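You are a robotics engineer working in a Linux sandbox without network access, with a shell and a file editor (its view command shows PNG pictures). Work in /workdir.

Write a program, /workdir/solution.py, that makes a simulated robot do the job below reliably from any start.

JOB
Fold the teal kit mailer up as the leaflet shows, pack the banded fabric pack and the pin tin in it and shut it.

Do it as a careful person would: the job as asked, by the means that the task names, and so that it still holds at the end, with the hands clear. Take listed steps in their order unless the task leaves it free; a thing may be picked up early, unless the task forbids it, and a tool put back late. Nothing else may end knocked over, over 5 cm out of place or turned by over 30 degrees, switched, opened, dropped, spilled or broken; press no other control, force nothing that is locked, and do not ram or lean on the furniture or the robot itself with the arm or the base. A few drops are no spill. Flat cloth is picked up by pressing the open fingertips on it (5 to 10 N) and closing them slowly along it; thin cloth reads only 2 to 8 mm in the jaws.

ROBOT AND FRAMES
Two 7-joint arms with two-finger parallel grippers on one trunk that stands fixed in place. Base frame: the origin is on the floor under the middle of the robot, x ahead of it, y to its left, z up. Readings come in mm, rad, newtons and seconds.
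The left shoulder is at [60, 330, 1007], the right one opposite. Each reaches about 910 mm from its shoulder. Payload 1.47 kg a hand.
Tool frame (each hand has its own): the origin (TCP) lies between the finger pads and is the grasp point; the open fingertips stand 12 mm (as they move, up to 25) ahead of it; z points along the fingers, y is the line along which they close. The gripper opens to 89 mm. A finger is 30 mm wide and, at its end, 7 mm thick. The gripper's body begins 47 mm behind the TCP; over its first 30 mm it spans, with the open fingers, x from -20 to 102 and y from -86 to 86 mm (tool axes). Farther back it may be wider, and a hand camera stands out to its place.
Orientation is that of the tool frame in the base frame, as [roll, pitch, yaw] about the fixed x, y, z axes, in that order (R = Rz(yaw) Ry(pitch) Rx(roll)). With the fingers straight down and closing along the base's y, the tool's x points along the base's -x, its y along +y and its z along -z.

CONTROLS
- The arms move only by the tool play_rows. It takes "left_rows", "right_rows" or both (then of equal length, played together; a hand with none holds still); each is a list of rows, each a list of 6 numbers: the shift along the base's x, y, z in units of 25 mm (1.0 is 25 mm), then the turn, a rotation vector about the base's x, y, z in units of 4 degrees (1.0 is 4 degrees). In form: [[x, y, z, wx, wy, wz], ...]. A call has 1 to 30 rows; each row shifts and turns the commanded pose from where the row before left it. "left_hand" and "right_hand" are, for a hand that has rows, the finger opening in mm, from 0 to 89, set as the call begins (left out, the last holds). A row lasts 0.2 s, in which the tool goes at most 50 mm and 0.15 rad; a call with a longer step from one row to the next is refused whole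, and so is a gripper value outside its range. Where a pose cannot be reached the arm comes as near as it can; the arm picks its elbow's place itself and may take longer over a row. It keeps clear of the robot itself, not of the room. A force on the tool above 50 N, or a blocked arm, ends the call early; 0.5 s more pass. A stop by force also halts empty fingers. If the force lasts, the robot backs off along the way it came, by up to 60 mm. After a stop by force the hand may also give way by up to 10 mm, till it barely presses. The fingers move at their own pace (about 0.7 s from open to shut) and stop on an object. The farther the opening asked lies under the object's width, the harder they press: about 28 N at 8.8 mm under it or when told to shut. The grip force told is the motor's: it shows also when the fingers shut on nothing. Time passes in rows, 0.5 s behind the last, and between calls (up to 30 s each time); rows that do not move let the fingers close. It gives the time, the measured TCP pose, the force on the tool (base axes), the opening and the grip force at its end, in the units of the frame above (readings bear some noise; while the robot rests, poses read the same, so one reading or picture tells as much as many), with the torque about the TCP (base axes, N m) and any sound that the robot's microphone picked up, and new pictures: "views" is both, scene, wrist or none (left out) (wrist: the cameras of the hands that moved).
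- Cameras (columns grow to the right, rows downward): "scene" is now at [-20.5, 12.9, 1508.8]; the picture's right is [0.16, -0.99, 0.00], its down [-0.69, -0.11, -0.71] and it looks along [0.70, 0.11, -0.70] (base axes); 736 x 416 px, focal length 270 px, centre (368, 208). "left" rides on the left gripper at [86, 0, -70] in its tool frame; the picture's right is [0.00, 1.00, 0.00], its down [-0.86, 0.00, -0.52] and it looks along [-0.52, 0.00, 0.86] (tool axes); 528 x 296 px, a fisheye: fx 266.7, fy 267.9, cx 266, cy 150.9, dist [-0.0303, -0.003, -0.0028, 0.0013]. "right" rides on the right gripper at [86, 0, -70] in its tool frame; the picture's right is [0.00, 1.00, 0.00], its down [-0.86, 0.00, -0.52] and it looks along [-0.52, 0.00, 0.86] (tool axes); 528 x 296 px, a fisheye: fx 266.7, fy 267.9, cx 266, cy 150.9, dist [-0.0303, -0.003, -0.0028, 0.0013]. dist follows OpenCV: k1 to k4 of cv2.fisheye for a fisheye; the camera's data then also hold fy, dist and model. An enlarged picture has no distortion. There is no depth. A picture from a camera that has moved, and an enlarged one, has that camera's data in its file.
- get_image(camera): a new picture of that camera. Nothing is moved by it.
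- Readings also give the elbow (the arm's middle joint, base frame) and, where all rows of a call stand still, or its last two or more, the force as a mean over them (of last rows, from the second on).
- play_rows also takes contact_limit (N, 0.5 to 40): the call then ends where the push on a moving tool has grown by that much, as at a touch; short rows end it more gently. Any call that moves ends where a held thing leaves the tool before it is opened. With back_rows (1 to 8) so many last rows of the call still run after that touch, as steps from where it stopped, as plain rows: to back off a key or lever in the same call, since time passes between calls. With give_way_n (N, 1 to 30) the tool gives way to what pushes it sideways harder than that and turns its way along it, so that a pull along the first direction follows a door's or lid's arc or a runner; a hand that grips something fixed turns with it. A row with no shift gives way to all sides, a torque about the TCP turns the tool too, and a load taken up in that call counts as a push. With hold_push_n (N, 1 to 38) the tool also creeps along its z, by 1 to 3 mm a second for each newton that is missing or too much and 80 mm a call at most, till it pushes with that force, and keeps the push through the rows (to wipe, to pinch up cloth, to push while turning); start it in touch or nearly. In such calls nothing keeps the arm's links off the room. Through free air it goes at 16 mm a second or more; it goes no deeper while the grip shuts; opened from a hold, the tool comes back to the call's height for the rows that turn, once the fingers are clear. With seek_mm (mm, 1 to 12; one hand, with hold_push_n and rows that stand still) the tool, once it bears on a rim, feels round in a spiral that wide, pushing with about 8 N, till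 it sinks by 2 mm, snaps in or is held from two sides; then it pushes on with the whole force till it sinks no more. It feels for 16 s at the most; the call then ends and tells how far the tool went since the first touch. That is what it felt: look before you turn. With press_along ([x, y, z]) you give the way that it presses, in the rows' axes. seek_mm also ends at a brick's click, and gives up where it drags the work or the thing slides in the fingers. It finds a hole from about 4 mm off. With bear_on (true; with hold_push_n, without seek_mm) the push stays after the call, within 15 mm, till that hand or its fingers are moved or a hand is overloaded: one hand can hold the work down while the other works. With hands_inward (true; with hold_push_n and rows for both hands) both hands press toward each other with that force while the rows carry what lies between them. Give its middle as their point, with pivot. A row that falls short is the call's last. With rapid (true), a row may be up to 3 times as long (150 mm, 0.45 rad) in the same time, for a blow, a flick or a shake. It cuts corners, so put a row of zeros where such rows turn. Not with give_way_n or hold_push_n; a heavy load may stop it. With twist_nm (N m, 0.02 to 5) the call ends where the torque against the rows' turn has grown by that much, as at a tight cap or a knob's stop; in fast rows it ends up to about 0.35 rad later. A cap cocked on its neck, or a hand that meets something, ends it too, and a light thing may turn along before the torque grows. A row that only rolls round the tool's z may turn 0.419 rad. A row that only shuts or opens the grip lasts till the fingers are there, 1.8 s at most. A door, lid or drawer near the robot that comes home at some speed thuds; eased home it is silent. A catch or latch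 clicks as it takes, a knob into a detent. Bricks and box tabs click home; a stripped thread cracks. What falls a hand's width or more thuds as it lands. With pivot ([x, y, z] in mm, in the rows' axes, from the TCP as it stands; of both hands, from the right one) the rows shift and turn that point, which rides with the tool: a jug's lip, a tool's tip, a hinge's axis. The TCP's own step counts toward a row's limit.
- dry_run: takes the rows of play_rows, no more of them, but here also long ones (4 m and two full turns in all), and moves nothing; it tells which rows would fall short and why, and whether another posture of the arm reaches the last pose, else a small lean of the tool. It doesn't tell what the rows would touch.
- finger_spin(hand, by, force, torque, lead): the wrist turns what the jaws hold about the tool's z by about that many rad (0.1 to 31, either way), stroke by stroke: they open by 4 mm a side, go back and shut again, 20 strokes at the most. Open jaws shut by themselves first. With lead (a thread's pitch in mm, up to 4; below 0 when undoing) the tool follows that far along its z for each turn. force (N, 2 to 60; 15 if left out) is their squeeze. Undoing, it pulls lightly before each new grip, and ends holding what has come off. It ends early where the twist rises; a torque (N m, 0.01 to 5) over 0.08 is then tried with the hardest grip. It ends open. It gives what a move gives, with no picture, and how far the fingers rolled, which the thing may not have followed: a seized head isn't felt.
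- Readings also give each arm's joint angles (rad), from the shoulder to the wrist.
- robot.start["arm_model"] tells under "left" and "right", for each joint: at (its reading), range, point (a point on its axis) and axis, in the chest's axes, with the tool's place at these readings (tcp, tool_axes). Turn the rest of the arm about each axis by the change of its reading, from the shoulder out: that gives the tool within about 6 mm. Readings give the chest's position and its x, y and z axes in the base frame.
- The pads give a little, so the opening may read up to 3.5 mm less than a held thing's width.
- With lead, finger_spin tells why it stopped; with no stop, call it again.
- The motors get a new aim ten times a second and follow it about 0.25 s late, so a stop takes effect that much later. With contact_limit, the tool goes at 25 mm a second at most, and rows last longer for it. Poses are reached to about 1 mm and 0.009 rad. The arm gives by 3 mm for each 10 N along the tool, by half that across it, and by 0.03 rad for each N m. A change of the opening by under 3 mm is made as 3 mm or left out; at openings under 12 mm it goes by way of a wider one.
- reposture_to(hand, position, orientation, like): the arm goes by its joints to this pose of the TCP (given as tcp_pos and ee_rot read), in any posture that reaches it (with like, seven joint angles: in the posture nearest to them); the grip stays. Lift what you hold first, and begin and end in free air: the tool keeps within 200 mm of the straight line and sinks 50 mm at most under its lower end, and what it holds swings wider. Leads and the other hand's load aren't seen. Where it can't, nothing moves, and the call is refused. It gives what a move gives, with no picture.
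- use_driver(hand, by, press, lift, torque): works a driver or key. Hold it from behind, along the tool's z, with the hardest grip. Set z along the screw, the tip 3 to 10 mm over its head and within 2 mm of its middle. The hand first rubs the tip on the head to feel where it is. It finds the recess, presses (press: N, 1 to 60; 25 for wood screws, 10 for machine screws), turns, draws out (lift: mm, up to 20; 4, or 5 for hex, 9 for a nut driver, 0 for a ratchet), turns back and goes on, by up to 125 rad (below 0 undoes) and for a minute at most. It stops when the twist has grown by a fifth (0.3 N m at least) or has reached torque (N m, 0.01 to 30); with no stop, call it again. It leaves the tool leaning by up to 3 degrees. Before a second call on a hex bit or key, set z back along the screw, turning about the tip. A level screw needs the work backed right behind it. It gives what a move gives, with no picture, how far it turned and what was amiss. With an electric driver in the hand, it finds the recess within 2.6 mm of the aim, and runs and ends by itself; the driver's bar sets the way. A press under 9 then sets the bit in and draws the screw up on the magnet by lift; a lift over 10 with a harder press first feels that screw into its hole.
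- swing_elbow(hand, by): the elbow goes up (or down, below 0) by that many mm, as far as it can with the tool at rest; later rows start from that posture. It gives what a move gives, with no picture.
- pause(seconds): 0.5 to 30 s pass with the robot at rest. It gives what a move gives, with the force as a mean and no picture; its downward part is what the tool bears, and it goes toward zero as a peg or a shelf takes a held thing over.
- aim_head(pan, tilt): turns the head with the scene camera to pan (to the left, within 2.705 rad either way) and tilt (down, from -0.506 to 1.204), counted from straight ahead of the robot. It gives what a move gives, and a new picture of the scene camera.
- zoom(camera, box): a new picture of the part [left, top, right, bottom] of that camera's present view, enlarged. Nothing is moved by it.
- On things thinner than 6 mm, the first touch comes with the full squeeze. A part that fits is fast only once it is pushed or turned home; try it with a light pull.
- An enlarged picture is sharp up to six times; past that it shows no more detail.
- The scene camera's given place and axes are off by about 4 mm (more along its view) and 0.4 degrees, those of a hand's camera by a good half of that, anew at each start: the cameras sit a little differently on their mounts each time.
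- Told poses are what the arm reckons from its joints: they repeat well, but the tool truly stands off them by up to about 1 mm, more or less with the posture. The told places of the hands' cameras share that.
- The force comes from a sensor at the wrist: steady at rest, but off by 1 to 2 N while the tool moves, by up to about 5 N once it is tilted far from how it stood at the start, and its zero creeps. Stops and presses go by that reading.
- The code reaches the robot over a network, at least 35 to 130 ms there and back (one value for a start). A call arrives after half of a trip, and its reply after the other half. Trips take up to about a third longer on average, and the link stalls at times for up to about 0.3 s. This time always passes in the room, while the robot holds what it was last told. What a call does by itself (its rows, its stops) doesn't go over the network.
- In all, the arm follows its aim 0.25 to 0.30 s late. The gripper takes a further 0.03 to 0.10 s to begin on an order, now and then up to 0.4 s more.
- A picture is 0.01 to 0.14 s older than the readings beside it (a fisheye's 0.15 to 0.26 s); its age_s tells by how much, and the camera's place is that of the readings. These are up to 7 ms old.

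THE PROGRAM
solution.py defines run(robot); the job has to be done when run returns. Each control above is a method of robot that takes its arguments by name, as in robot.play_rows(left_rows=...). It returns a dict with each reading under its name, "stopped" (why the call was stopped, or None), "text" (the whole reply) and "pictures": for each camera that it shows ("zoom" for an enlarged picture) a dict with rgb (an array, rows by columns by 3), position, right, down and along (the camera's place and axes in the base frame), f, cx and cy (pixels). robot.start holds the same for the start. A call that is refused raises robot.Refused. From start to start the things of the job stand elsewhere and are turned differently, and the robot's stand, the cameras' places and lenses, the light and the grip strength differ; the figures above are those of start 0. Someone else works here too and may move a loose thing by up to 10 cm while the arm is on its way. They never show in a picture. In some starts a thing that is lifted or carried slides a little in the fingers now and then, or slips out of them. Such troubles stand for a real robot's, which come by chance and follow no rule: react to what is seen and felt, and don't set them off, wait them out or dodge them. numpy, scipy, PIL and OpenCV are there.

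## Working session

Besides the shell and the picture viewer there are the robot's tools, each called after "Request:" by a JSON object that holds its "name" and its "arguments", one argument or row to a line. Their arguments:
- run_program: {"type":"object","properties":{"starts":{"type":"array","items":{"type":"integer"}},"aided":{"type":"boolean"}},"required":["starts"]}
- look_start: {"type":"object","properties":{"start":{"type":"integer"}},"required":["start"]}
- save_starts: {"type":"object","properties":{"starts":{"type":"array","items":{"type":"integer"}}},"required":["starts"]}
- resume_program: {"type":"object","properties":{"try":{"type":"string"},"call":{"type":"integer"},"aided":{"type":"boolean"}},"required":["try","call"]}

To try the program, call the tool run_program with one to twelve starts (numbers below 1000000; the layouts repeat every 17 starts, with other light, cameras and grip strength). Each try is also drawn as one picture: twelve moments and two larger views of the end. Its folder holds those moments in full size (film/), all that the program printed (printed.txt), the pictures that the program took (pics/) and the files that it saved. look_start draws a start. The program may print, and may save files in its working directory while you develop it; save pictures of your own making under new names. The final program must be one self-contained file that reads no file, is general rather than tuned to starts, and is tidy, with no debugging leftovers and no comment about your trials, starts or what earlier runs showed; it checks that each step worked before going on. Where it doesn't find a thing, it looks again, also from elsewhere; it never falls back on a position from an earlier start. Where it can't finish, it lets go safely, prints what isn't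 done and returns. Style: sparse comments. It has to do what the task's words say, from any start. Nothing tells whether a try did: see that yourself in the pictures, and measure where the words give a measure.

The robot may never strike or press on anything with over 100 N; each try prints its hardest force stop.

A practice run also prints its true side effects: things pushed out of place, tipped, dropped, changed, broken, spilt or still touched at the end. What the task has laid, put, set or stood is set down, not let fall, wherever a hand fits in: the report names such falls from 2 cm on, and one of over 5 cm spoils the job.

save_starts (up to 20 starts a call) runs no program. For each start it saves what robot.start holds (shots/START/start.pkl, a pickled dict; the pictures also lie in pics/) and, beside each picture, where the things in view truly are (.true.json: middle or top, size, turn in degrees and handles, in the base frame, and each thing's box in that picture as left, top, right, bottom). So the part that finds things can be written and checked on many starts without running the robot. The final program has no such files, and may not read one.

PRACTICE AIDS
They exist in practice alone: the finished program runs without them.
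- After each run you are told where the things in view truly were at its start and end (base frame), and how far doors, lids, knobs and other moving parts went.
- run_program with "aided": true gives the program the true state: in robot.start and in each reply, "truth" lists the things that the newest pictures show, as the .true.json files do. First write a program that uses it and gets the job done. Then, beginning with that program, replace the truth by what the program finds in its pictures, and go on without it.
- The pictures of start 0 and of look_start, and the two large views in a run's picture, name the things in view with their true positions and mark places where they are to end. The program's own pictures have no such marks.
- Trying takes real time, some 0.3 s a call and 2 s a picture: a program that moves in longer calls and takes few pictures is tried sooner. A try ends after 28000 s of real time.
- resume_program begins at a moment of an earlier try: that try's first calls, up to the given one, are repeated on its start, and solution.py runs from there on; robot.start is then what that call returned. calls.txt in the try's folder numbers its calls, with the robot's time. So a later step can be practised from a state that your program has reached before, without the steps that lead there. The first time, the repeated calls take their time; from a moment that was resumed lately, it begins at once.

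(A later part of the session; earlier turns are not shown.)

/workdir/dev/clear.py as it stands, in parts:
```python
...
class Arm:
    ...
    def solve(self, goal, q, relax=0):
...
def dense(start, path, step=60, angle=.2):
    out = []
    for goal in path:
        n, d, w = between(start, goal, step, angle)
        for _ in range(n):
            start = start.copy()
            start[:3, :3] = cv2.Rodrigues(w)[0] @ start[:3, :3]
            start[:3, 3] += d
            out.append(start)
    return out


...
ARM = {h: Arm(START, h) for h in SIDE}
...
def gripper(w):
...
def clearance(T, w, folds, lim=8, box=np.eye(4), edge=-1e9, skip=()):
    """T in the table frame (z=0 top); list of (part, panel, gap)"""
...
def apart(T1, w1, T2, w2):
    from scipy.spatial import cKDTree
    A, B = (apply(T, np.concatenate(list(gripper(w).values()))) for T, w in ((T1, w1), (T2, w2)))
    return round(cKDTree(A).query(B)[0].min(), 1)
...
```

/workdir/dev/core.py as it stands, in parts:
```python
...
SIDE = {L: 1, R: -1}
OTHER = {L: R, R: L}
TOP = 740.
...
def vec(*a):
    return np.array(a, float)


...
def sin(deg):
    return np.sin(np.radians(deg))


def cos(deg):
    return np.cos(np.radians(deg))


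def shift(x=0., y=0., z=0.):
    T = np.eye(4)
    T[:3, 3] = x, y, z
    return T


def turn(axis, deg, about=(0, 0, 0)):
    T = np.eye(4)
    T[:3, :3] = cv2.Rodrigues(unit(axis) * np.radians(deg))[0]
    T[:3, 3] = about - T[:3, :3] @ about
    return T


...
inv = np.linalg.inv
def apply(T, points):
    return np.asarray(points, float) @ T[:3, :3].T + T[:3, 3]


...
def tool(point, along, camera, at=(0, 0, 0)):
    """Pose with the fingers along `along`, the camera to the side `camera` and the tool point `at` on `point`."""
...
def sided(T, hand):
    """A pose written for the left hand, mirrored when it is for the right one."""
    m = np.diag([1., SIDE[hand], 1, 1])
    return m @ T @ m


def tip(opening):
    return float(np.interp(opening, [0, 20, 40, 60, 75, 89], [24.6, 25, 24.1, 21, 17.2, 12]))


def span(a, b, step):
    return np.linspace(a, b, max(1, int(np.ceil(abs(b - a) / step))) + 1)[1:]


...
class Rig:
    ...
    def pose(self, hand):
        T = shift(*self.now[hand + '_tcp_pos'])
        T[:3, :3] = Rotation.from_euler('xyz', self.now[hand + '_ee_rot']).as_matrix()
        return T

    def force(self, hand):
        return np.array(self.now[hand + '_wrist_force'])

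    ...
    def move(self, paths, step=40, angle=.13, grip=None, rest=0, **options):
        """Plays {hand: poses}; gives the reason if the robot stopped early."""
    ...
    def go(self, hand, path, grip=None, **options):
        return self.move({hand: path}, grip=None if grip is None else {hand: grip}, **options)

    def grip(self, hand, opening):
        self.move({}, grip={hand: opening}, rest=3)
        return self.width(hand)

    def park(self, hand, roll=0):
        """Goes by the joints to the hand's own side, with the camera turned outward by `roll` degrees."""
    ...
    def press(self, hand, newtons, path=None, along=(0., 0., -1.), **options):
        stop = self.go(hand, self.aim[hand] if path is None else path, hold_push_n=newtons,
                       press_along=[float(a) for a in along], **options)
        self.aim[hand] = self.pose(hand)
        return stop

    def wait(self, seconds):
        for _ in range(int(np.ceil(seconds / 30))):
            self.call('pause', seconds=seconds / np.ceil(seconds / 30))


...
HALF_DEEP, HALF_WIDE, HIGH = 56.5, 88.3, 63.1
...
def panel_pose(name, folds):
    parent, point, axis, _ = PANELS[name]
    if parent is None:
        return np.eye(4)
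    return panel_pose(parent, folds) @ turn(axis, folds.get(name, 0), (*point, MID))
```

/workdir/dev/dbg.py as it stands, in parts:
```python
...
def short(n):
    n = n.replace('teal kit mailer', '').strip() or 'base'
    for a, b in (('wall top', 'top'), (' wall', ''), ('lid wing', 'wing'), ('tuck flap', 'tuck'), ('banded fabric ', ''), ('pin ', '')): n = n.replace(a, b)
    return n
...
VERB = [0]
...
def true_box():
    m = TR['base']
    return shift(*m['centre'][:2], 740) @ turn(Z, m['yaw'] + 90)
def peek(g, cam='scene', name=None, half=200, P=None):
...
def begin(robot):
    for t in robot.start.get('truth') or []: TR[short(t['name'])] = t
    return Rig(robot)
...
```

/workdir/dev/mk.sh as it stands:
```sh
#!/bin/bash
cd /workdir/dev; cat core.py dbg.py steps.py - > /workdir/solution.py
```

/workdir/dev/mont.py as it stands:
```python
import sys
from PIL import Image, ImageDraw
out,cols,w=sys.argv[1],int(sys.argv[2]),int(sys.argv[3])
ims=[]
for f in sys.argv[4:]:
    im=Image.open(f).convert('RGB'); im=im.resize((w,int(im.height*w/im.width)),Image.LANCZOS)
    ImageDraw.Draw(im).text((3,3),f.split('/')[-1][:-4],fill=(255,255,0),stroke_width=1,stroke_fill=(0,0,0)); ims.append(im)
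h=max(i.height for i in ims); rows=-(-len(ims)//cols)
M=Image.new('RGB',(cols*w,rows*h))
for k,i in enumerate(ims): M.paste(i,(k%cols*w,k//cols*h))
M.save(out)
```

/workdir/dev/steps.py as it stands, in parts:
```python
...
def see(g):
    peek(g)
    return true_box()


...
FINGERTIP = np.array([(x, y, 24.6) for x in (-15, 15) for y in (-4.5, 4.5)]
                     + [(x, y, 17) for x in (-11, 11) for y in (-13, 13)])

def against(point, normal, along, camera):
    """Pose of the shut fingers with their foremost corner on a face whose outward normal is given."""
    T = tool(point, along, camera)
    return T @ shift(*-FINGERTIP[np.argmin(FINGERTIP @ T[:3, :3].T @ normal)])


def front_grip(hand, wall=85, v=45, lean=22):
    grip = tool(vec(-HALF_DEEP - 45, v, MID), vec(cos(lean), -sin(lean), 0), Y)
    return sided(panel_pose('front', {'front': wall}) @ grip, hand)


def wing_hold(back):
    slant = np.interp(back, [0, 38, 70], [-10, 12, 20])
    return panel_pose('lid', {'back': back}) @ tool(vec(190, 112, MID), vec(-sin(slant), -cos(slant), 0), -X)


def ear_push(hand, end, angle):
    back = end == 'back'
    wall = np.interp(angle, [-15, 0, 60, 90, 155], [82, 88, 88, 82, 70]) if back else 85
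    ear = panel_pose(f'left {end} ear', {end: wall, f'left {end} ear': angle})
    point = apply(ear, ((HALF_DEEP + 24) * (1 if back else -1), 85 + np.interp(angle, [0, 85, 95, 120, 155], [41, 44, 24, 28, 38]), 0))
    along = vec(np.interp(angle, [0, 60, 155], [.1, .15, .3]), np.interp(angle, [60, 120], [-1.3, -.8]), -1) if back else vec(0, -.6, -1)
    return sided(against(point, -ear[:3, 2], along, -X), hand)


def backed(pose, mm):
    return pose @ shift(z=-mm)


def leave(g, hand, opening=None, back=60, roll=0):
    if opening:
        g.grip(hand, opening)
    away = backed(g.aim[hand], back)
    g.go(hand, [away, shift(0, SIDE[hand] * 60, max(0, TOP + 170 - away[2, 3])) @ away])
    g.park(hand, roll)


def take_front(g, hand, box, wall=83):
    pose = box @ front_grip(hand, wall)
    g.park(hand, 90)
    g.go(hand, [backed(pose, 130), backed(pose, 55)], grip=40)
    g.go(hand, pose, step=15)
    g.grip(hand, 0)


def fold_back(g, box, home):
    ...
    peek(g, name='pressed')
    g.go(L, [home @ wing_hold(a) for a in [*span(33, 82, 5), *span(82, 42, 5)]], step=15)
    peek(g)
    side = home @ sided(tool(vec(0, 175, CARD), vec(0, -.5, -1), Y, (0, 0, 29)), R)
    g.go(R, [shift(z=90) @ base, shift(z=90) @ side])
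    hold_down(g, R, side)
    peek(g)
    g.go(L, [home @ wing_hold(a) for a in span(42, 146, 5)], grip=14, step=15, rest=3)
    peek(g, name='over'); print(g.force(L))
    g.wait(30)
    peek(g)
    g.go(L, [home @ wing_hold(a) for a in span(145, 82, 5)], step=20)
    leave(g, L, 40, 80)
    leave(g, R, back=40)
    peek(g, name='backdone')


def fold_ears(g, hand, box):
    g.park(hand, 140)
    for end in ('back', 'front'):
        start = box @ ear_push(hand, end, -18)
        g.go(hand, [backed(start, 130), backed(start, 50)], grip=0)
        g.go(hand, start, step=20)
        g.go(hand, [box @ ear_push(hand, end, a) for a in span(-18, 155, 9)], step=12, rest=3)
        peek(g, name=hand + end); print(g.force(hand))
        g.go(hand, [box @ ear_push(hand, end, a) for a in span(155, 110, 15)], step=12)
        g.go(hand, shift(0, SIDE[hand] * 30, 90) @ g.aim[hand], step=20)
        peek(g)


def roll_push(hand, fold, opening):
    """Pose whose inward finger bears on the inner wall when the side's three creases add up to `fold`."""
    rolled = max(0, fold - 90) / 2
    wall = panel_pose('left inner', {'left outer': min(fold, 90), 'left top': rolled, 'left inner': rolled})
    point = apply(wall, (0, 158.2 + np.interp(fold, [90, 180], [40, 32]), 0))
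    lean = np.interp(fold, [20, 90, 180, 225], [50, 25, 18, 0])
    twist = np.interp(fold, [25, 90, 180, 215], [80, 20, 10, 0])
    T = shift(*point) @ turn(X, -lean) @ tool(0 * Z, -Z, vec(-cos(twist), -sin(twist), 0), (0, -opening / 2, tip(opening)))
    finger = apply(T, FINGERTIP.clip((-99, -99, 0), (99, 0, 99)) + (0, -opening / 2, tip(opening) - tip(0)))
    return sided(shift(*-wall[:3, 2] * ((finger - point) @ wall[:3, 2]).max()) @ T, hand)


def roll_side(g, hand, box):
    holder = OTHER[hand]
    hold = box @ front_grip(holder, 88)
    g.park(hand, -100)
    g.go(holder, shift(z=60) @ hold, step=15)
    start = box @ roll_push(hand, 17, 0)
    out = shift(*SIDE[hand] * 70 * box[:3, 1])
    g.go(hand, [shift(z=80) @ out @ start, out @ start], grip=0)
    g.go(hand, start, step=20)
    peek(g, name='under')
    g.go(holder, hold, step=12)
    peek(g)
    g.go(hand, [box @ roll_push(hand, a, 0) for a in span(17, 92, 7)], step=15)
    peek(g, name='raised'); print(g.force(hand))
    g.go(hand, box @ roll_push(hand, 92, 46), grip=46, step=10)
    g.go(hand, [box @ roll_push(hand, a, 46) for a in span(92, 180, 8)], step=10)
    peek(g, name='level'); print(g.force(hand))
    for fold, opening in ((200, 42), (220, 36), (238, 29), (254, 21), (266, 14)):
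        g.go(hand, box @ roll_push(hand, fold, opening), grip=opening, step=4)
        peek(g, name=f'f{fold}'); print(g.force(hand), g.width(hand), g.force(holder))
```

View /tmp/m.png

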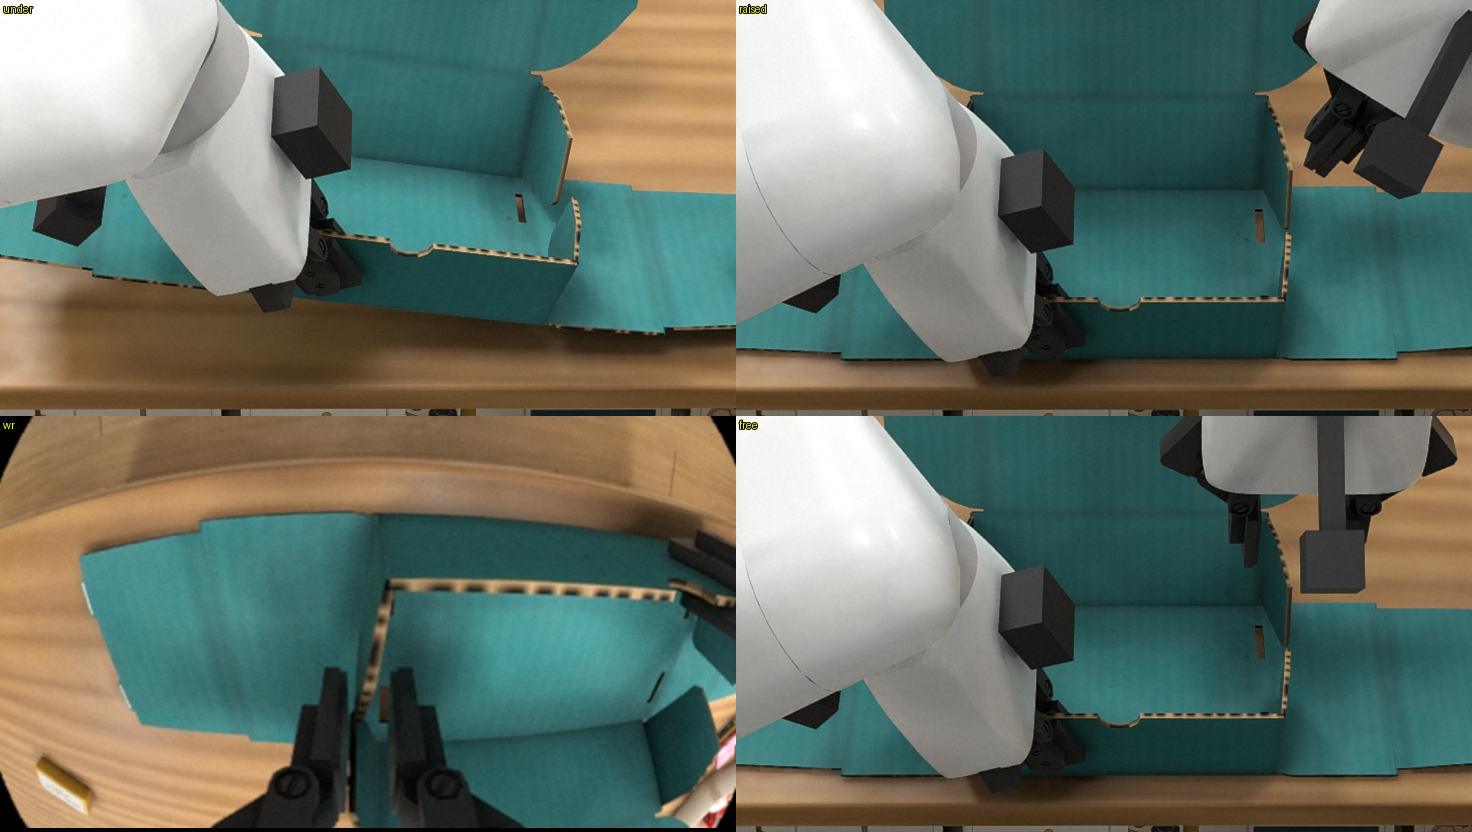

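```bash
cd /workdir/dev; python3 - <<'EOF'
s=open('steps.py').read()
s=s.replace("point = apply(wall, (0, 158.2 + np.interp(fold, [90, 180], [40, 32]), 0))","point = apply(wall, (np.interp(fold, [30, 100], [-32, 0]), 158.2 + np.interp(fold, [90, 180], [40, 32]), 0))")
s=s.replace("T = shift(*point) @ turn(X, -lean) @","T = shift(*point) @ turn(Y, np.interp(fold, [18, 50], [-25, 0])) @ turn(X, -lean) @")
a=s.index("    g.go(holder, shift(z=60) @ hold, step=15)"); b=s.index("    g.go(hand, [box @ roll_push(hand, a, 0) for a in span(17")
s=s[:a]+'''    near = shift(x=-68)
    g.go(holder, near @ hold, step=15)
    start = near @ box @ roll_push(hand, -12, 0)
    out = shift(*SIDE[hand] * 40 * box[:3, 1])
    g.go(hand, [shift(z=120) @ out @ start, out @ start], grip=0)
    g.go(hand, start, step=20)
    peek(g, name='under')
    g.go(hand, [near @ box @ roll_push(hand, a, 0) for a in span(-12, 20, 6)], step=15)
    peek(g)
    g.move({holder: hold, hand: box @ roll_push(hand, 20, 0)}, step=15)
    peek(g)
'''+s[b:].replace('span(17, 92','span(20, 92')
open('steps.py','w').write(s)
EOF
cat > /tmp/a.py <<'EOF'
from clear import *
exec(open('steps.py').read())
home=shift(404,0,TOP)
F0={'front':89,'back':86,'left front ear':90,'left back ear':90,'right front ear':82,'right back ear':80}
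for f,w in [(-12,0),(-6,0),(0,0),(10,0),(20,0),(45,0),(60,0),(90,0)]:
    T=roll_push(L,f,w); r=max(0,f-90)/2
    F={**F0,'left outer':min(max(f,0),90),'left top':r,'left inner':r}
    G=np.concatenate(list(gripper(w).values())); Q=apply(T,G)
    print(f,w,T[:3,3],clearance(T,w,F,5,edge=-8),'| umax below table',Q[Q[:,2]<2,0].max() if (Q[:,2]<2).any() else None, 'hmin',Q[:,2].min().round(1))
EOF
PYTHONPATH=$PYTHONPATH:. python3 /tmp/a.py
```

```text
-12 0 [-38.7 210.8 -25.3] pad/left inner:3.7 finger/left inner:-1.5 link/table:3.8 link/left inner:-1.1 | umax below table -11.129154954859256 hmin -51.2
-6 0 [-38.7 214.4 -14.8] pad/left inner:-1.5 finger/left inner:-1.0 link/left inner:3.3 | umax below table -18.43034502568818 hmin -40.7
0 0 [-38.7 217.   -3.8] pad/left inner:-1.3 finger/left inner:-1.4 | umax below table -18.43034502568818 hmin -29.7
10 0 [-38.7 218.8  15.4] pad/left inner:-1.4 finger/left inner:-1.3 | umax below table -20.507456647832047 hmin -10.5
20 0 [-38.3 217.   35.4] pad/left inner:-1.5 finger/left inner:-1.2 | umax below table None hmin 9.3
45 0 [-26.4 195.   84.9] pad/left inner:-1.0 finger/left inner:-0.2 | umax below table None hmin 56.6
60 0 [-18.3 172.8 107.9] pad/left inner:1.1 finger/left inner:0.7 | umax below table None hmin 79.7
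90 0 [ -4.6 111.5 133.7] pad/left inner:2.8 finger/left inner:0.3 | umax below table None hmin 107.4
```

```bash
cd /workdir/dev; sed -i 's/roll_push(hand, -12, 0)/roll_push(hand, -5, 0)/; s/span(-12, 20, 6)/span(-5, 20, 6)/; s/SIDE\[hand\] \* 40 \* box/SIDE[hand] * 50 * box/' steps.py
./mk.sh <<'EOF'
def run(robot):
    g=begin(robot); home=shift(396+76,0,TOP)
    peek(g)
    roll_side(g,R,home)
    peek(g,'right','wr')
    print('CALL',g.n)
    VERB[0]=2
    g.go(R,home@roll_push(R,270,10),grip=0,rest=4)
    peek(g,name='pinched'); peek(g,'right','wr2')
    g.grip(R,40)
    peek(g,name='opened')
    g.go(R,shift(z=100)@g.aim[R])
    peek(g,name='free')
EOF
```

```text
(no output)
```

Request:
{"name": "resume_program", "arguments": {
  "try": "runs/026_start4",
  "call": 174,
  "aided": true
}}

```text
start 4: the program ran to its end; ended at 564 s after 33 calls; force stops 0; side effects: kit box front is still touched; picture: runs/028_start4/film.png
truly, at the start (base frame, mm): teal kit mailer middle [630.0, -135.0, 741.0], turned 17.0 degrees; banded fabric pack middle [552.0, 222.0, 749.0], turned -69.0 degrees; teal kit mailer inside top [628.0, -132.0, 743.0], turned 17.0 degrees; pin tin middle [632.0, -372.0, 749.0], turned -121.0 degrees; teal kit mailer left lid wing middle [483.0, 3.0, 741.0], turned to 0.0 degrees (shut 90.0, open 0.0); teal kit mailer tuck flap middle [555.0, 111.0, 741.0], turned to -0.0 degrees (shut 90.0, open 0.0); teal kit mailer lid middle [579.0, 32.0, 741.0], turned to -0.0 degrees (shut 90.0, open 0.0); teal kit mailer left inner wall middle [448.0, -190.0, 741.0], turned to 0.0 degrees (shut 90.0, open 0.0); teal kit mailer left wall top middle [481.0, -180.0, 741.0], turned to 0.0 degrees (shut 90.0, open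 0.0); teal kit mailer left outer wall middle [515.0, -170.0, 741.0], turned to -0.0 degrees (shut 90.0, open 0.0); teal kit mailer left back ear middle [499.0, -84.0, 741.0], turned to 0.0 degrees (shut 90.0, open 0.0); teal kit mailer left front ear middle [549.0, -250.0, 741.0], turned to -0.0 degrees (shut 90.0, open 0.0); teal kit mailer back wall middle [604.0, -51.0, 741.0], turned to -0.0 degrees (shut 90.0, open 0.0); teal kit mailer right lid wing middle [675.0, 61.0, 741.0], turned to 0.0 degrees (shut 90.0, open 0.0); teal kit mailer right back ear middle [710.0, -21.0, 741.0], turned to 0.0 degrees (shut 90.0, open 0.0); teal kit mailer front wall middle [655.0, -219.0, 741.0], turned to 0.0 degrees (shut 90.0, open 0.0)
truly, at the end (base frame, mm): teal kit mailer middle [472.0, 0.0, 742.0], turned -90.0 degrees; banded fabric pack middle [566.0, 283.0, 749.0], turned -45.0 degrees; teal kit mailer inside top [476.0, 0.0, 743.0], turned -90.0 degrees; pin tin middle [632.0, -372.0, 749.0], turned -121.0 degrees; teal kit mailer front wall middle [414.0, 0.0, 774.0], turned to 87.5 degrees (shut 90.0, open 0.0); teal kit mailer left front ear middle [439.0, 88.0, 773.0], turned to 82.0 degrees (shut 90.0, open 0.0); teal kit mailer right inner wall middle [473.0, -104.0, 815.0], turned to 62.5 degrees (shut 90.0, open 0.0); teal kit mailer left outer wall middle [472.0, 120.0, 742.0], turned to 0.4 degrees (shut 90.0, open 0.0); teal kit mailer right lid wing middle [568.0, -100.0, 853.0], turned to 0.8 degrees (shut 90.0, open 0.0); teal kit mailer left back ear middle [515.0, 90.0, 778.0], turned to 79.0 degrees (shut 90.0, open 0.0); teal kit mailer right wall top middle [472.0, -129.0, 794.0], turned to 31.2 degrees (shut 90.0, open 0.0); teal kit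 mailer right back ear middle [515.0, -89.0, 778.0], turned to 79.9 degrees (shut 90.0, open 0.0); teal kit mailer right front ear middle [439.0, -87.0, 773.0], turned to 84.5 degrees (shut 90.0, open 0.0); teal kit mailer left wall top middle [472.0, 155.0, 743.0], turned to -0.0 degrees (shut 90.0, open 0.0); teal kit mailer right outer wall middle [472.0, -108.0, 766.0], turned to 50.3 degrees (shut 90.0, open 0.0); teal kit mailer back wall middle [539.0, 0.0, 771.0], turned to 70.8 degrees (shut 90.0, open 0.0)
truly, parts that move: teal kit mailer left lid wing turns from 90 (shut) to 0 (open) degrees: 0 at the start, 0 to 1.3 on the way, 1.3 at the end; teal kit mailer tuck flap turns from 90 (shut) to 0 (open) degrees: -0 at the start, -0 to -0 on the way, -0 at the end; teal kit mailer lid turns from 90 (shut) to 0 (open) degrees: -0 at the start, -0 to 0.4 on the way, 0.4 at the end; teal kit mailer left inner wall turns from 90 (shut) to 0 (open) degrees: 0 at the start, 0 to 0 on the way, -0 at the end; teal kit mailer left wall top turns from 90 (shut) to 0 (open) degrees: 0 at the start, 0 to 0 on the way, -0 at the end; teal kit mailer left outer wall turns from 90 (shut) to 0 (open) degrees: -0 at the start, -0 to 0.4 on the way, 0.4 at the end; teal kit mailer left back ear turns from 90 (shut) to 0 (open) degrees: 0 at the start, 0 to 79 on the way, 79 at the end; teal kit mailer left front ear turns from 90 (shut) to 0 (open) degrees: -0 at the start, -0 to 82 on the way, 82 at the end
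     box [472.0, 0.0, 742.0] -90.0 tilt 0 bac=69 fro=85 lbear=79 lfear=82 rbear=80 rfear=82
    under box [404.0, 3.0, 742.0] -90.0 tilt 0 bac=70 fro=88 lbear=79 lfear=82 rbear=80 rfear=82 rout=2
     box [404.0, 1.0, 742.0] -90.0 tilt 1 bac=70 fro=87 lbear=79 lfear=82 rbear=80 rfear=82 rinn=7 rout=15 rtop=8
     box [473.0, 0.0, 742.0] -90.0 tilt 1 bac=70 fro=87 lbear=79 lfear=82 rbear=80 rfear=82 rinn=7 rout=14 rtop=8
    raised box [472.0, 1.0, 742.0] -90.0 tilt 0 bac=70 fro=87 lbear=79 lfear=82 rbear=88 rfear=89 rinn=5 rout=85 rtop=6
[ 0.4 -1.8  0.8]
    level box [472.0, 0.0, 742.0] -90.0 tilt 0 bac=70 fro=88 lbear=79 lfear=82 rbear=99 rfear=90 rinn=19 rout=90 rtop=64
[ 0.2 -0.7  4.2]
    f200 box [472.0, 0.0, 742.0] -90.0 tilt 0 bac=70 fro=88 lbear=79 lfear=82 rbear=99 rfear=90 rinn=47 rout=90 rtop=56
[-0.7 -1.2  5.4] 42.4 [-0.5  0.  -0.9]
    f220 box [472.0, 0.0, 742.0] -90.0 tilt 0 bac=70 fro=88 lbear=79 lfear=82 rbear=94 rfear=90 rinn=79 rout=90 rtop=45
[-0.2 -0.1  5.2] 36.0 [-0.5  0.4 -0.2]
    f238 box [472.0, 0.0, 742.0] -90.0 tilt 0 bac=70 fro=88 lbear=79 lfear=82 rbear=92 rfear=90 rinn=94 rout=90 rtop=39
[-2.1 -0.3 12.1] 30.4 [ 0.1 -0.7 -1.8]
    f254 box [472.0, 0.0, 742.0] -90.0 tilt 0 bac=70 fro=88 lbear=79 lfear=82 rbear=89 rfear=89 rinn=106 rout=89 rtop=32
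[-1.2  1.3 17.6] 28.0 [ 0.4 -0.7 -1.9]
    f266 box [472.0, 0.0, 742.0] -90.0 tilt 0 bac=70 fro=88 lbear=79 lfear=82 rbear=89 rfear=89 rinn=108 rout=89 rtop=30
[ 0.1  6.9 19. ] 27.6 [-0.3 -2.  -0.1]
    wr box [472.0, 0.0, 742.0] -90.0 tilt 0 bac=70 fro=88 lbear=79 lfear=82 rbear=89 rfear=89 rinn=109 rout=89 rtop=30
CALL 26
#27 t561 r p[472.8 -77.7 809.8] F[-0.7  6.  20.9] w27.2 [ 2.4 -1.2 -1.6  2.1 -1.3  1.4 -1.8]
    pinched box [472.0, 0.0, 742.0] -90.0 tilt 0 bac=71 fro=88 lbear=79 lfear=82 rbear=89 rfear=89 rinn=109 rout=89 rtop=30
    wr2 box [472.0, 0.0, 742.0] -90.0 tilt 0 bac=71 fro=88 lbear=79 lfear=82 rbear=89 rfear=89 rinn=110 rout=89 rtop=30
#30 t563 r p[472.8 -77.9 810.1] F[ 0.  -0.1  1.7] w40.4 [ 2.4 -1.2 -1.6  2.1 -1.3  1.4 -1.8]
    opened box [472.0, 0.0, 742.0] -90.0 tilt 0 bac=71 fro=88 lbear=79 lfear=82 rbear=89 rfear=89 rinn=95 rout=88 rtop=37
#32 t564 r p[471.9 -85.2 897.3] F[ 0.6 -0.8  0.2] w40.4 [ 2.4 -1.2 -1.4  2.  -1.1  1.5 -1.8]
    free box [472.0, 0.0, 742.0] -90.0 tilt 0 bac=71 fro=88 lbear=79 lfear=82 rbear=80 rfear=84 rinn=62 rout=50 rtop=31
```

```bash
cd /workdir/dev; python3 mont.py /tmp/m.png 2 736 ../runs/028_start4/{level,f220,wr2,free}.png
```

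```text
(no output)
```

View /tmp/m.png

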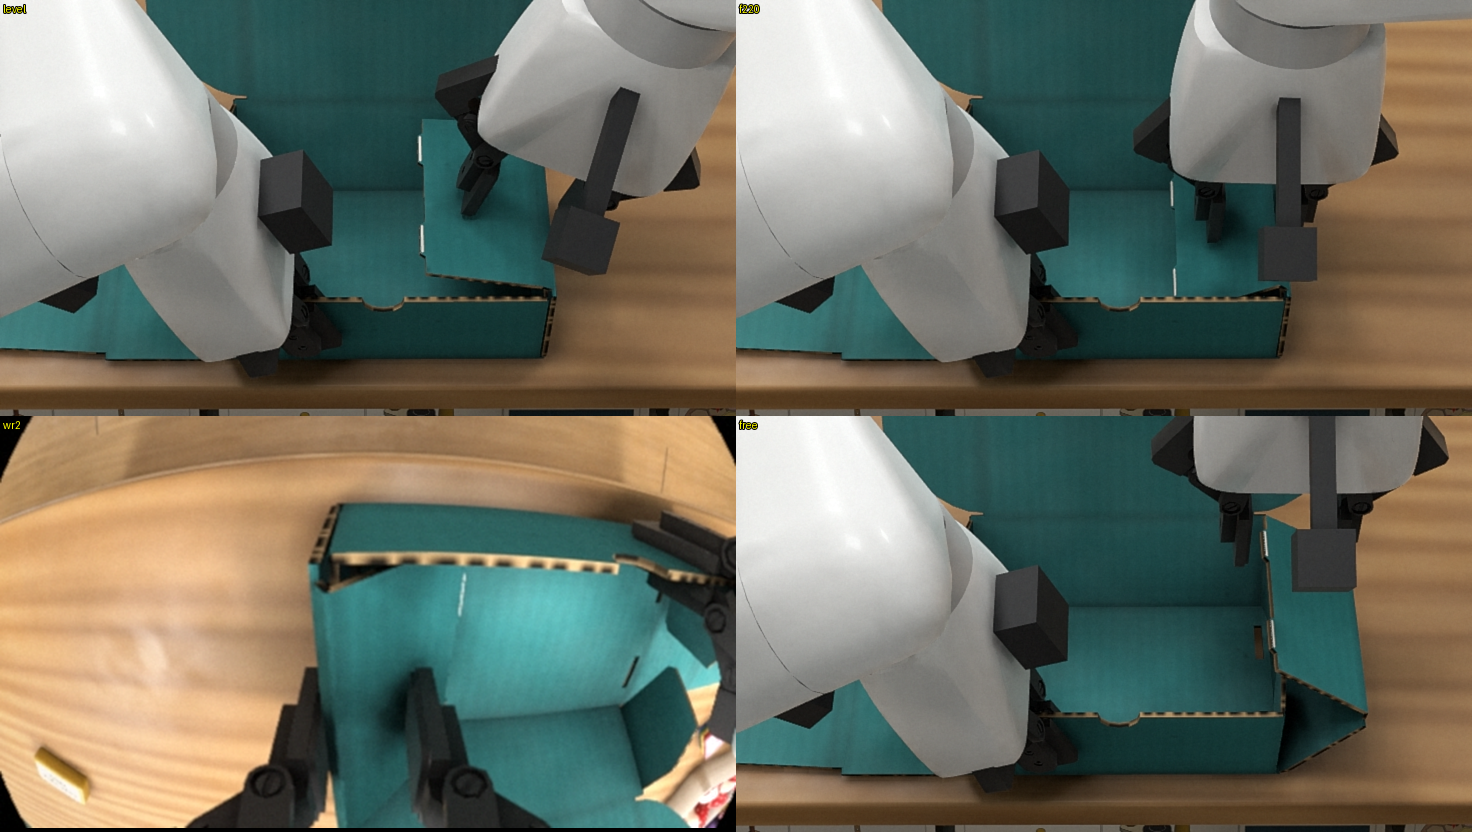

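```bash
cd /workdir/dev
cat >> steps.py <<'EOF'


def back_push(angle):
    wall = panel_pose('back', {'back': angle})
    off = np.interp(angle, [76, 135], [15, 50])
    along = wall[:3, :3] @ vec(-cos(off) * cos(55), -cos(off) * sin(55), sin(off))
    return against(apply(wall, (HALF_DEEP + 50, 62, 0)), -wall[:3, 2], along, X)
EOF
python3 - <<'EOF'
s=open('/workdir/dev/dbg.py').read()
s=s.replace("""    return out
def begin""","""    seen = {short(t['name']): t for t in r['truth']}
    if 'back' not in seen:
        for n in ('lid', 'left back ear', 'right back ear', 'left wing'):
            if n in seen and ('ear' not in n or abs(seen[n]['now']) < 8):
                p = apply(inv(true_box()), seen[n]['centre']); print('        back~', n, round(np.degrees(np.arctan2(p[2] - 1.5, p[0] - 56.5)))); break
    return out
def begin""")
open('/workdir/dev/dbg.py','w').write(s)
EOF
cat > /tmp/a.py <<'EOF'
from clear import *
exec(open('steps.py').read())
home=shift(472,0,TOP); P=[]
for f in (68,76,90,110,135,148):
    T=back_push(f); P.append(home@T)
    print(f,T[:3,3],T[:3,2]*100,clearance(T,0,{'front':85,'back':f},8), np.linalg.norm(apply(home@T,(0,0,-252))-(60,330,1007)))
a=ARM[L]; q=vec(.3,-.4,-.4,2.4,-.2,1.1,0)
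q,e=a.solve(P[0],q,10)
for T in P:
    q,e=a.solve(T,q); print(q,round(e,3))
EOF
PYTHONPATH=$PYTHONPATH:. python3 /tmp/a.py
```

```text
68 [101.   77.6  50.4] [-44.8 -79.1 -41.7] pad/back:-0.0 pad/lid:4.1 pad/left back ear:7.6 pad/left wing:4.7 finger/back:3.7 finger/lid:3.8 finger/left wing:7.0 link/left wing:0.5 body/left wing:-1.2 637.8856818411556
76 [93.4 78.8 54.5] [-38.5 -79.1 -47.5] pad/back:0.0 pad/lid:4.3 pad/left back ear:7.3 pad/left wing:4.9 finger/back:4.9 finger/lid:5.1 link/left wing:6.3 body/left wing:-0.0 611.7324605648378
90 [81.5 73.1 64.7] [-39.6 -75.2 -52.7] pad/back:0.0 pad/lid:2.2 finger/back:7.6 finger/lid:7.6 sidebox/left wing:7.0 601.0506994139656
110 [64.  71.2 64. ] [-38.1 -67.  -63.8] pad/back:-0.0 pad/lid:6.0 finger/back:6.2 580.6190821541553
135 [43.5 68.9 56.6] [-28.1 -52.7 -80.2] pad/back:0.0 finger/back:5.1 541.8241331145113
148 [32.1 70.4 51.2] [ -9.3 -52.7 -84.5] pad/back:0.0 finger/back:4.3 484.55284051820524
[ 0.1  1.  -0.   1.4  1.   1.6 -0.6] 0.0
[ 0.1  0.9 -0.1  1.5  1.   1.5 -0.6] 0.0
[ 0.2  0.8 -0.1  1.6  1.   1.4 -0.6] 0.0
[ 0.3  0.7 -0.1  1.7  0.9  1.3 -0.5] 0.0
[ 0.4  0.5 -0.2  1.9  0.8  1.1 -0.4] 0.0
[ 0.5  0.4 -0.2  2.1  1.   0.8 -0.4] 0.0
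```

```bash
cd /workdir/dev; sed -i 's/off = np.interp(angle, \[76, 135\], \[15, 50\])/off = np.interp(angle, [76, 135], [19, 50])/' steps.py
./mk.sh <<'EOF'
def run(robot):
    g=begin(robot); home=shift(468,-1,TOP)
    leave(g,L,40,80)
    peek(g)
    start=home@back_push(64)
    g.go(L,[shift(0,120,60)@start,shift(0,90,0)@start],grip=0)
    g.go(L,start,step=20)
    peek(g,name='behind')
    g.go(L,[home@back_push(a) for a in span(64,134,7)],step=12)
    peek(g)
    for n in (6,12,20,28):
        g.press(L,n,rest=9)
        peek(g,name=f'p{n}'); print(n,g.force(L),g.pose(L)[:3,3],g.force(R))
    print('CALL',g.n)
    g.press(L,28,rest=3,bear_on=True); g.wait(30); peek(g)
    g.go(L,[home@back_push(a) for a in span(140,72,7)],step=15)
    peek(g,name='rest')
    g.go(L,shift(0,90,30)@g.aim[L])
    peek(g,name='rest2')
EOF
```

```text
(no output)
```

Request:
{"name": "resume_program", "arguments": {
  "try": "runs/026_start4",
  "call": 119,
  "aided": true
}}

```text
start 4: the program ran to its end; ended at 494 s after 24 calls; force stops 0; side effects: kit box right inner is still touched; picture: runs/029_start4/film.png
truly, at the start (base frame, mm): teal kit mailer middle [630.0, -135.0, 741.0], turned 17.0 degrees; banded fabric pack middle [552.0, 222.0, 749.0], turned -69.0 degrees; teal kit mailer inside top [628.0, -132.0, 743.0], turned 17.0 degrees; pin tin middle [632.0, -372.0, 749.0], turned -121.0 degrees; teal kit mailer left lid wing middle [483.0, 3.0, 741.0], turned to 0.0 degrees (shut 90.0, open 0.0); teal kit mailer tuck flap middle [555.0, 111.0, 741.0], turned to -0.0 degrees (shut 90.0, open 0.0); teal kit mailer lid middle [579.0, 32.0, 741.0], turned to -0.0 degrees (shut 90.0, open 0.0); teal kit mailer left inner wall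 middle [448.0, -190.0, 741.0], turned to 0.0 degrees (shut 90.0, open 0.0); teal kit mailer left wall top middle [481.0, -180.0, 741.0], turned to 0.0 degrees (shut 90.0, open 0.0); teal kit mailer left outer wall middle [515.0, -170.0, 741.0], turned to -0.0 degrees (shut 90.0, open 0.0); teal kit mailer left back ear middle [499.0, -84.0, 741.0], turned to 0.0 degrees (shut 90.0, open 0.0); teal kit mailer left front ear middle [549.0, -250.0, 741.0], turned to -0.0 degrees (shut 90.0, open 0.0); teal kit mailer back wall middle [604.0, -51.0, 741.0], turned to -0.0 degrees (shut 90.0, open 0.0); teal kit mailer right lid wing middle [675.0, 61.0, 741.0], turned to 0.0 degrees (shut 90.0, open 0.0); teal kit mailer right back ear middle [710.0, -21.0, 741.0], turned to 0.0 degrees (shut 90.0, open 0.0); teal kit mailer front wall middle [655.0, -219.0, 741.0], turned to 0.0 degrees (shut 90.0, open 0.0)
truly, at the end (base frame, mm): teal kit mailer middle [452.0, -3.0, 742.0], turned -84.0 degrees; banded fabric pack middle [566.0, 283.0, 749.0], turned -45.0 degrees; teal kit mailer inside top [456.0, -2.0, 743.0], turned -84.0 degrees; pin tin middle [632.0, -372.0, 749.0], turned -121.0 degrees; teal kit mailer right inner wall middle [471.0, -191.0, 741.0], turned to 0.4 degrees (shut 90.0, open 0.0); teal kit mailer right wall top middle [467.0, -157.0, 741.0], turned to -0.3 degrees (shut 90.0, open 0.0); teal kit mailer right outer wall middle [464.0, -122.0, 741.0], turned to -0.0 degrees (shut 90.0, open 0.0); teal kit mailer left back ear middle [505.0, 112.0, 772.0], turned to -17.6 degrees (shut 90.0, open 0.0); teal kit mailer right front ear middle [402.0, -118.0, 771.0], turned to -0.3 degrees (shut 90.0, open 0.0); teal kit mailer left lid wing middle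 [499.0, 103.0, 860.0], turned to 1.4 degrees (shut 90.0, open 0.0); teal kit mailer right back ear middle [527.0, -104.0, 772.0], turned to -17.6 degrees (shut 90.0, open 0.0); teal kit mailer left wall top middle [436.0, 151.0, 742.0], turned to 0.0 degrees (shut 90.0, open 0.0); teal kit mailer right lid wing middle [519.0, -97.0, 860.0], turned to 0.8 degrees (shut 90.0, open 0.0); teal kit mailer left inner wall middle [433.0, 186.0, 742.0], turned to -0.0 degrees (shut 90.0, open 0.0); teal kit mailer left outer wall middle [440.0, 117.0, 742.0], turned to 0.1 degrees (shut 90.0, open 0.0); teal kit mailer back wall middle [509.0, 3.0, 773.0], turned to 88.9 degrees (shut 90.0, open 0.0)
truly, parts that move: teal kit mailer left lid wing turns from 90 (shut) to 0 (open) degrees: 0 at the start, -0.1 to 2.3 on the way, 1.4 at the end; teal kit mailer tuck flap turns from 90 (shut) to 0 (open) degrees: -0 at the start, -0 to 0.2 on the way, 0.2 at the end; teal kit mailer lid turns from 90 (shut) to 0 (open) degrees: -0 at the start, -0 to 10.4 on the way, 0.6 at the end; teal kit mailer left inner wall turns from 90 (shut) to 0 (open) degrees: 0 at the start, 0 to 0 on the way, -0 at the end; teal kit mailer left wall top turns from 90 (shut) to 0 (open) degrees: 0 at the start, 0 to 0 on the way, 0 at the end; teal kit mailer left outer wall turns from 90 (shut) to 0 (open) degrees: -0 at the start, -0 to 0.1 on the way, 0.1 at the end; teal kit mailer left back ear turns from 90 (shut) to 0 (open) degrees: 0 at the start, -35.3 to 0.2 on the way, -17.6 at the end; teal kit mailer left front ear turns from 90 (shut) to 0 (open) degrees: -0 at the start, -0.6 to -0 on the way, -0.5 at the end
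     box [467.0, -1.0, 741.0] -89.0 tilt 0 bac=79 fro=82
    behind box [467.0, -1.0, 741.0] -89.0 tilt 0 bac=79
     box [466.0, -1.0, 741.0] -88.0 tilt 0 bac=130
    p6 box [466.0, -1.0, 741.0] -88.0 tilt 0 bac=135
6 [ 1.2 -0.5  3.6] [512.9  68.5 789.8] [ 0.7  0.9 17.9]
    p12 box [466.0, -1.0, 741.0] -88.0 tilt 0 bac=139 lbear=-6 rbear=-6
12 [ 1.8  0.  10.5] [515.9  68.5 782.3] [ 0.9  0.9 17.7]
    p20 box [466.0, -1.0, 741.0] -88.0 tilt 0 bac=143 lbear=-14 rbear=-14
20 [ 2.8  0.6 19. ] [518.8  67.9 776.6] [ 1.1  0.9 17.5]
    p28 box [466.0, -1.0, 741.0] -88.0 tilt 0 bac=146 lbear=-22 rbear=-22
28 [ 3.8  1.  27.4] [521.5  68.  772.6] [ 1.1  0.8 17.4]
CALL 17
     box [466.0, -1.0, 741.0] -88.0 tilt 0 bac=149 lbear=-35 rbear=-35
    rest box [452.0, -3.0, 742.0] -84.0 tilt 0 bac=89 lbear=-18 rbear=-18
    rest2 box [452.0, -3.0, 741.0] -84.0 tilt 0 bac=89 lbear=-18 rbear=-18
```

```bash
cd /workdir/dev; python3 - <<'EOF'
s=open('steps.py').read()
a=s.index("    peek(g, name='over'); print(g.force(L))"); b=s.index("def fold_ears")
s=s[:a]+'''    g.go(L, [home @ wing_hold(a) for a in span(146, 76, 5)], step=20)
    leave(g, L, 40, 80)
    crease_back(g, see(g))


def crease_back(g, box):
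    start = box @ back_push(62)
    g.go(L, [shift(0, 120, 60) @ start, shift(0, 90, 0) @ start], grip=0)
    g.go(L, start, step=20)
    g.go(L, [box @ back_push(a) for a in span(62, 136, 7)], step=12)
    g.press(L, 26, rest=14)
    peek(g)
    g.wait(30)
    peek(g); print(g.force(L), g.force(R))
    g.go(L, [box @ back_push(a) for a in span(140, 76, 7)], step=15)
    g.go(L, shift(0, 100, 40) @ g.aim[L])
    leave(g, R, back=40)
    peek(g, name='backdone')


'''+s[b:]
s=s.replace("wall = np.interp(angle, [-15, 0, 60, 90, 155], [82, 88, 88, 82, 70]) if back else 85","wall = np.interp(angle, [-15, 0, 60, 90, 155], [88, 90, 90, 88, 84]) if back else 86")
s=s.replace("((HALF_DEEP + 24) * (1 if back else -1), 85","((HALF_DEEP + (np.interp(angle, [70, 110], [26, 19]) if back else 24)) * (1 if back else -1), 85")
s=s.replace("""        start = box @ ear_push(hand, end, -18)""","""        first = -32 if end == 'back' else -18
        start = box @ ear_push(hand, end, first)""").replace("span(-18, 155, 9)","span(first, 155, 9)")
open('steps.py','w').write(s)
EOF
cat > /tmp/a.py <<'EOF'
from clear import *
exec(open('steps.py').read())
for f in (-32,-15,0,30,60,85,95,110,130,155):
    T=ear_push(L,'back',f)
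    print(f,T[:3,3],clearance(T,0,{'front':86,'back':88,'left back ear':max(f,-15)},6), apart(T,0,front_grip(R,86),3),np.linalg.norm(apply(shift(472,0,740)@T,(0,0,-252))-(60,330,1007)).round())
EOF
PYTHONPATH=$PYTHONPATH:. python3 /tmp/a.py
```

```text
-32 [ 90.3 125.   47.7] pad/left back ear:2.0 body/left wing:3.5 178.8 491.0
-15 [ 82.9 141.7  46.2] pad/left back ear:-1.5 finger/left back ear:0.6 186.1 484.0
0 [ 71.5 148.9  39.5] pad/left back ear:-1.5 finger/left back ear:2.2 184.6 474.0
30 [ 49.9 145.3  39.6] pad/left back ear:-0.8 finger/left back ear:3.3 169.4 449.0
60 [ 32.6 131.1  39.7] pad/left back ear:-0.4 finger/left back ear:2.5 148.5 428.0
85 [ 25.3 112.8  40.6] pad/left back ear:-0.0 finger/left back ear:0.6 130.2 411.0
95 [ 41.8 106.6  27.8] pad/table:6.0 pad/base:3.7 pad/back:1.0 pad/left back ear:0.4 pad/left outer:3.0 finger/table:5.7 finger/back:2.1 finger/left back ear:0.0 finger/left outer:2.7 link/left wing:5.8 body/left wing:-0.4 136.1 425.0
110 [13.3 95.1 35.2] pad/left back ear:-0.1 finger/left back ear:0.3 sidebox/left wing:5.3 111.2 392.0
130 [13.8 83.  36. ] pad/left back ear:-0.5 finger/left back ear:1.8 sidebox/left wing:5.2 102.2 389.0
155 [20.9 67.5 35.4] pad/left back ear:-1.2 finger/left back ear:3.9 sidebox/left wing:0.5 camera/left front ear:5.2 90.9 393.0
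```

```bash
cd /workdir/dev; python3 - <<'EOF'
s=open('steps.py').read()
a=s.index("def against"); b=s.index("def front_grip")
s=s[:a]+'''def against(point, normal, along, camera):
    """Pose of the shut fingers, their tip over `point` and just touching the face with this outward normal."""
    T = tool(point, along, camera, tip(0) * Z)
    return shift(*-normal * ((apply(T, FINGERTIP) - point) @ normal).min()) @ T


'''+s[b:]
a=s.index("def ear_push"); b=s.index("def backed")
s=s[:a]+'''def ear_push(hand, end, angle):
    back = end == 'back'
    wall = np.interp(angle, [90, 155], [88, 82]) if back else 86
    ear = panel_pose(f'left {end} ear', {end: wall, f'left {end} ear': angle})
    point = apply(ear, ((HALF_DEEP + 22) * (1 if back else -1), 85 + np.interp(angle, [0, 50, 100, 155], [36, 31, 36, 40]), 0))
    along = vec(np.interp(angle, [-30, 0, 60, 155], [-.1, .1, .2, .35]), np.interp(angle, [60, 120], [-1.3, -.8]), -1) if back else vec(0, -.6, -1)
    return sided(against(point, -ear[:3, 2], along, -X), hand)


'''+s[b:]
s=s.replace("(HALF_DEEP + 50, 62, 0)","(HALF_DEEP + 48, 62, 0)")
open('steps.py','w').write(s)
EOF
cat > /tmp/a.py <<'EOF'
from clear import *
exec(open('steps.py').read())
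def contact(T,name,F):
    q=apply(inv(panel_pose(name,F))@T,FINGERTIP); return q[np.argmax(q[:,2])][:2]
for end in ('back','front'):
  for f in (-32,-15,0,30,60,85,95,110,130,155):
    T=ear_push(L,end,f); F={'front':86,'back':np.interp(f, [90, 155], [88, 82]),'left back ear':82,f'left {end} ear':f}
    print(f,T[:3,3],np.abs(contact(T,f'left {end} ear',F))-(56.5,85),clearance(T,0,F,6,skip=[f'left {end} ear']), apart(T,0,front_grip(R,86),3))
for f in (62,76,90,110,136,148):
    T=back_push(f); F={'front':85,'back':f}
    print(f,T[:3,3],contact(T,'back',F)-(56.5,0),clearance(T,0,F,5,skip=['back']), np.linalg.norm(apply(shift(472,0,740)@T,(0,0,-252))-(60,330,1007)).round())
EOF
PYTHONPATH=$PYTHONPATH:. python3 /tmp/a.py
```

```text
-32 [ 93.  125.5  37.3] [16.4 42.8]  180.2
-15 [ 82.6 135.   37.6] [17.9 34.8]  180.4
0 [ 72.3 140.5  37.9] [24.5 32.5]  178.4
30 [ 52.8 141.2  38.5] [24.2 37.2]  167.7
60 [ 32.9 131.3  39.1] [23.9 42.9]  149.0
85 [ 19.7 113.5  41.1] [23.2 48.9]  128.2
95 [ 17.3 104.7  42.1] [34.6 48.6]  120.0
110 [15.9 95.6 44. ] [28.3 23.8]  112.6
130 [16.4 84.2 45.7] [29.  28.3]  100.3
155 [23.6 69.6 46. ] [29.9 35.2]  88.8
-32 [-92.9 118.2  42.1] [21.1 43. ]  121.6
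-15 [-83.5 128.1  42.8] [18.6 35.9]  130.5
0 [-74.6 133.7  43.4] [23.3 32.1]  135.8
30 [-55.9 134.5  44.7] [23.3 37.2]  136.6
60 [-37.2 125.5  46. ] [34.4 38.7]  127.9
85 [-24.6 110.4  46.9] [34.4 45.7]  113.7
95 [-21.9 104.1  47.1] [35.9 26.1]  107.8
110 [-19.6  96.1  47.2] [35.9 29.8]  100.5
130 [-19.9  83.8  47.2] [25.4 29.3]  89.1
155 [-26.2  68.4  46.8] [25.4 37.2]  72.8
62 [106.5  81.1  44.4] [48.5 67.7] finger/lid:3.6 link/left wing:-0.2 body/left wing:-1.3 672.0
76 [94.9 81.1 55.1] [51.8 65.6] pad/lid:4.4 body/left wing:4.0 630.0
90 [82.4 80.1 62.1] [48.1 70. ] pad/lid:3.6 614.0
110 [63.3 78.1 67.1] [53.6 69.5] pad/lid:3.5 586.0
136 [36.1 75.  62.5] [59. 68.] pad/lid:2.5 530.0
148 [23.6 75.  56.6] [60.  66.6] pad/lid:1.9 475.0
```

```bash
cd /workdir/dev; python3 - <<'EOF'
s=open('steps.py').read()
s=s[:s.index("def back_push")]+'''def back_push(angle):
    wall = panel_pose('back', {'back': angle})
    off, lean, r = (np.interp(angle, [76, 135], k) for k in ([15, 50], [63, 55], [46, 38]))
    along = wall[:3, :3] @ vec(-cos(off) * cos(lean), -cos(off) * sin(lean), sin(off))
    return against(apply(wall, (HALF_DEEP + r, 66, 0)), -wall[:3, 2], along, X)


def right_back(g, box):
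    start = box @ back_push(68)
    g.park(L)
    g.go(L, [shift(0, 120, 90) @ start, shift(0, 90, 50) @ start], grip=0)
    g.go(L, [shift(0, 90, 0) @ start, start], step=20)
    g.go(L, [box @ back_push(a) for a in span(68, 93, 5)], step=8, rest=2)
    peek(g)
    g.go(L, [start, shift(0, 90, 0) @ start, shift(0, 120, 90) @ start], step=20)
    peek(g)
'''
s=s.replace("back_push(62)","back_push(68)").replace("span(62, 136, 7)","span(68, 136, 7)")
open('steps.py','w').write(s)
EOF
sed -i 's/for f in (62,76,90,110,136,148)/for f in (68,76,90,110,136,148)/; s/^for end in (.back.,.front.):/for end in ():/' /tmp/a.py; PYTHONPATH=$PYTHONPATH:. python3 /tmp/a.py
./mk.sh <<'EOF'
def run(robot):
    g=begin(robot); home=shift(472,0,TOP)
    leave(g,L,40,80)
    crease_back(g,see(g))
    print('CALL',g.n)
    for h in (R,L):
        box=see(g)
        take_front(g,OTHER[h],box); g.go(OTHER[h],home@front_grip(OTHER[h]),step=10)
        fold_ears(g,h,home)
        leave(g,h)
        print('CALL',g.n)
        if h==R: leave(g,OTHER[h],40)
    right_back(g,home)
    print('CALL',g.n)
    roll_side(g,L,home)
    peek(g,'left','wr')
    print('CALL',g.n)
    VERB[0]=2
    g.go(L,home@roll_push(L,270,10),grip=0,rest=4)
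    peek(g,name='pinched'); peek(g,'left','wr2')
    g.grip(L,40)
    peek(g,name='opened')
    g.go(L,shift(z=100)@g.aim[L])
    peek(g,name='free')
EOF
```

```text
68 [99.  87.2 45.6] [46.7 70.2] pad/left back ear:3.7 link/left wing:-0.5 body/left wing:-1.3 630.0
76 [92.5 87.2 51. ] [48.7 69.2] pad/left back ear:4.4 body/left wing:1.4 608.0
90 [81.5 85.8 56.5] [43.  73.4] pad/left back ear:4.6 603.0
110 [65.5 83.1 60. ] [46.5 73.4]  584.0
136 [43.3 79.  55.6] [49. 72.]  536.0
148 [32.1 79.  51.3] [50.  70.6]  482.0
```

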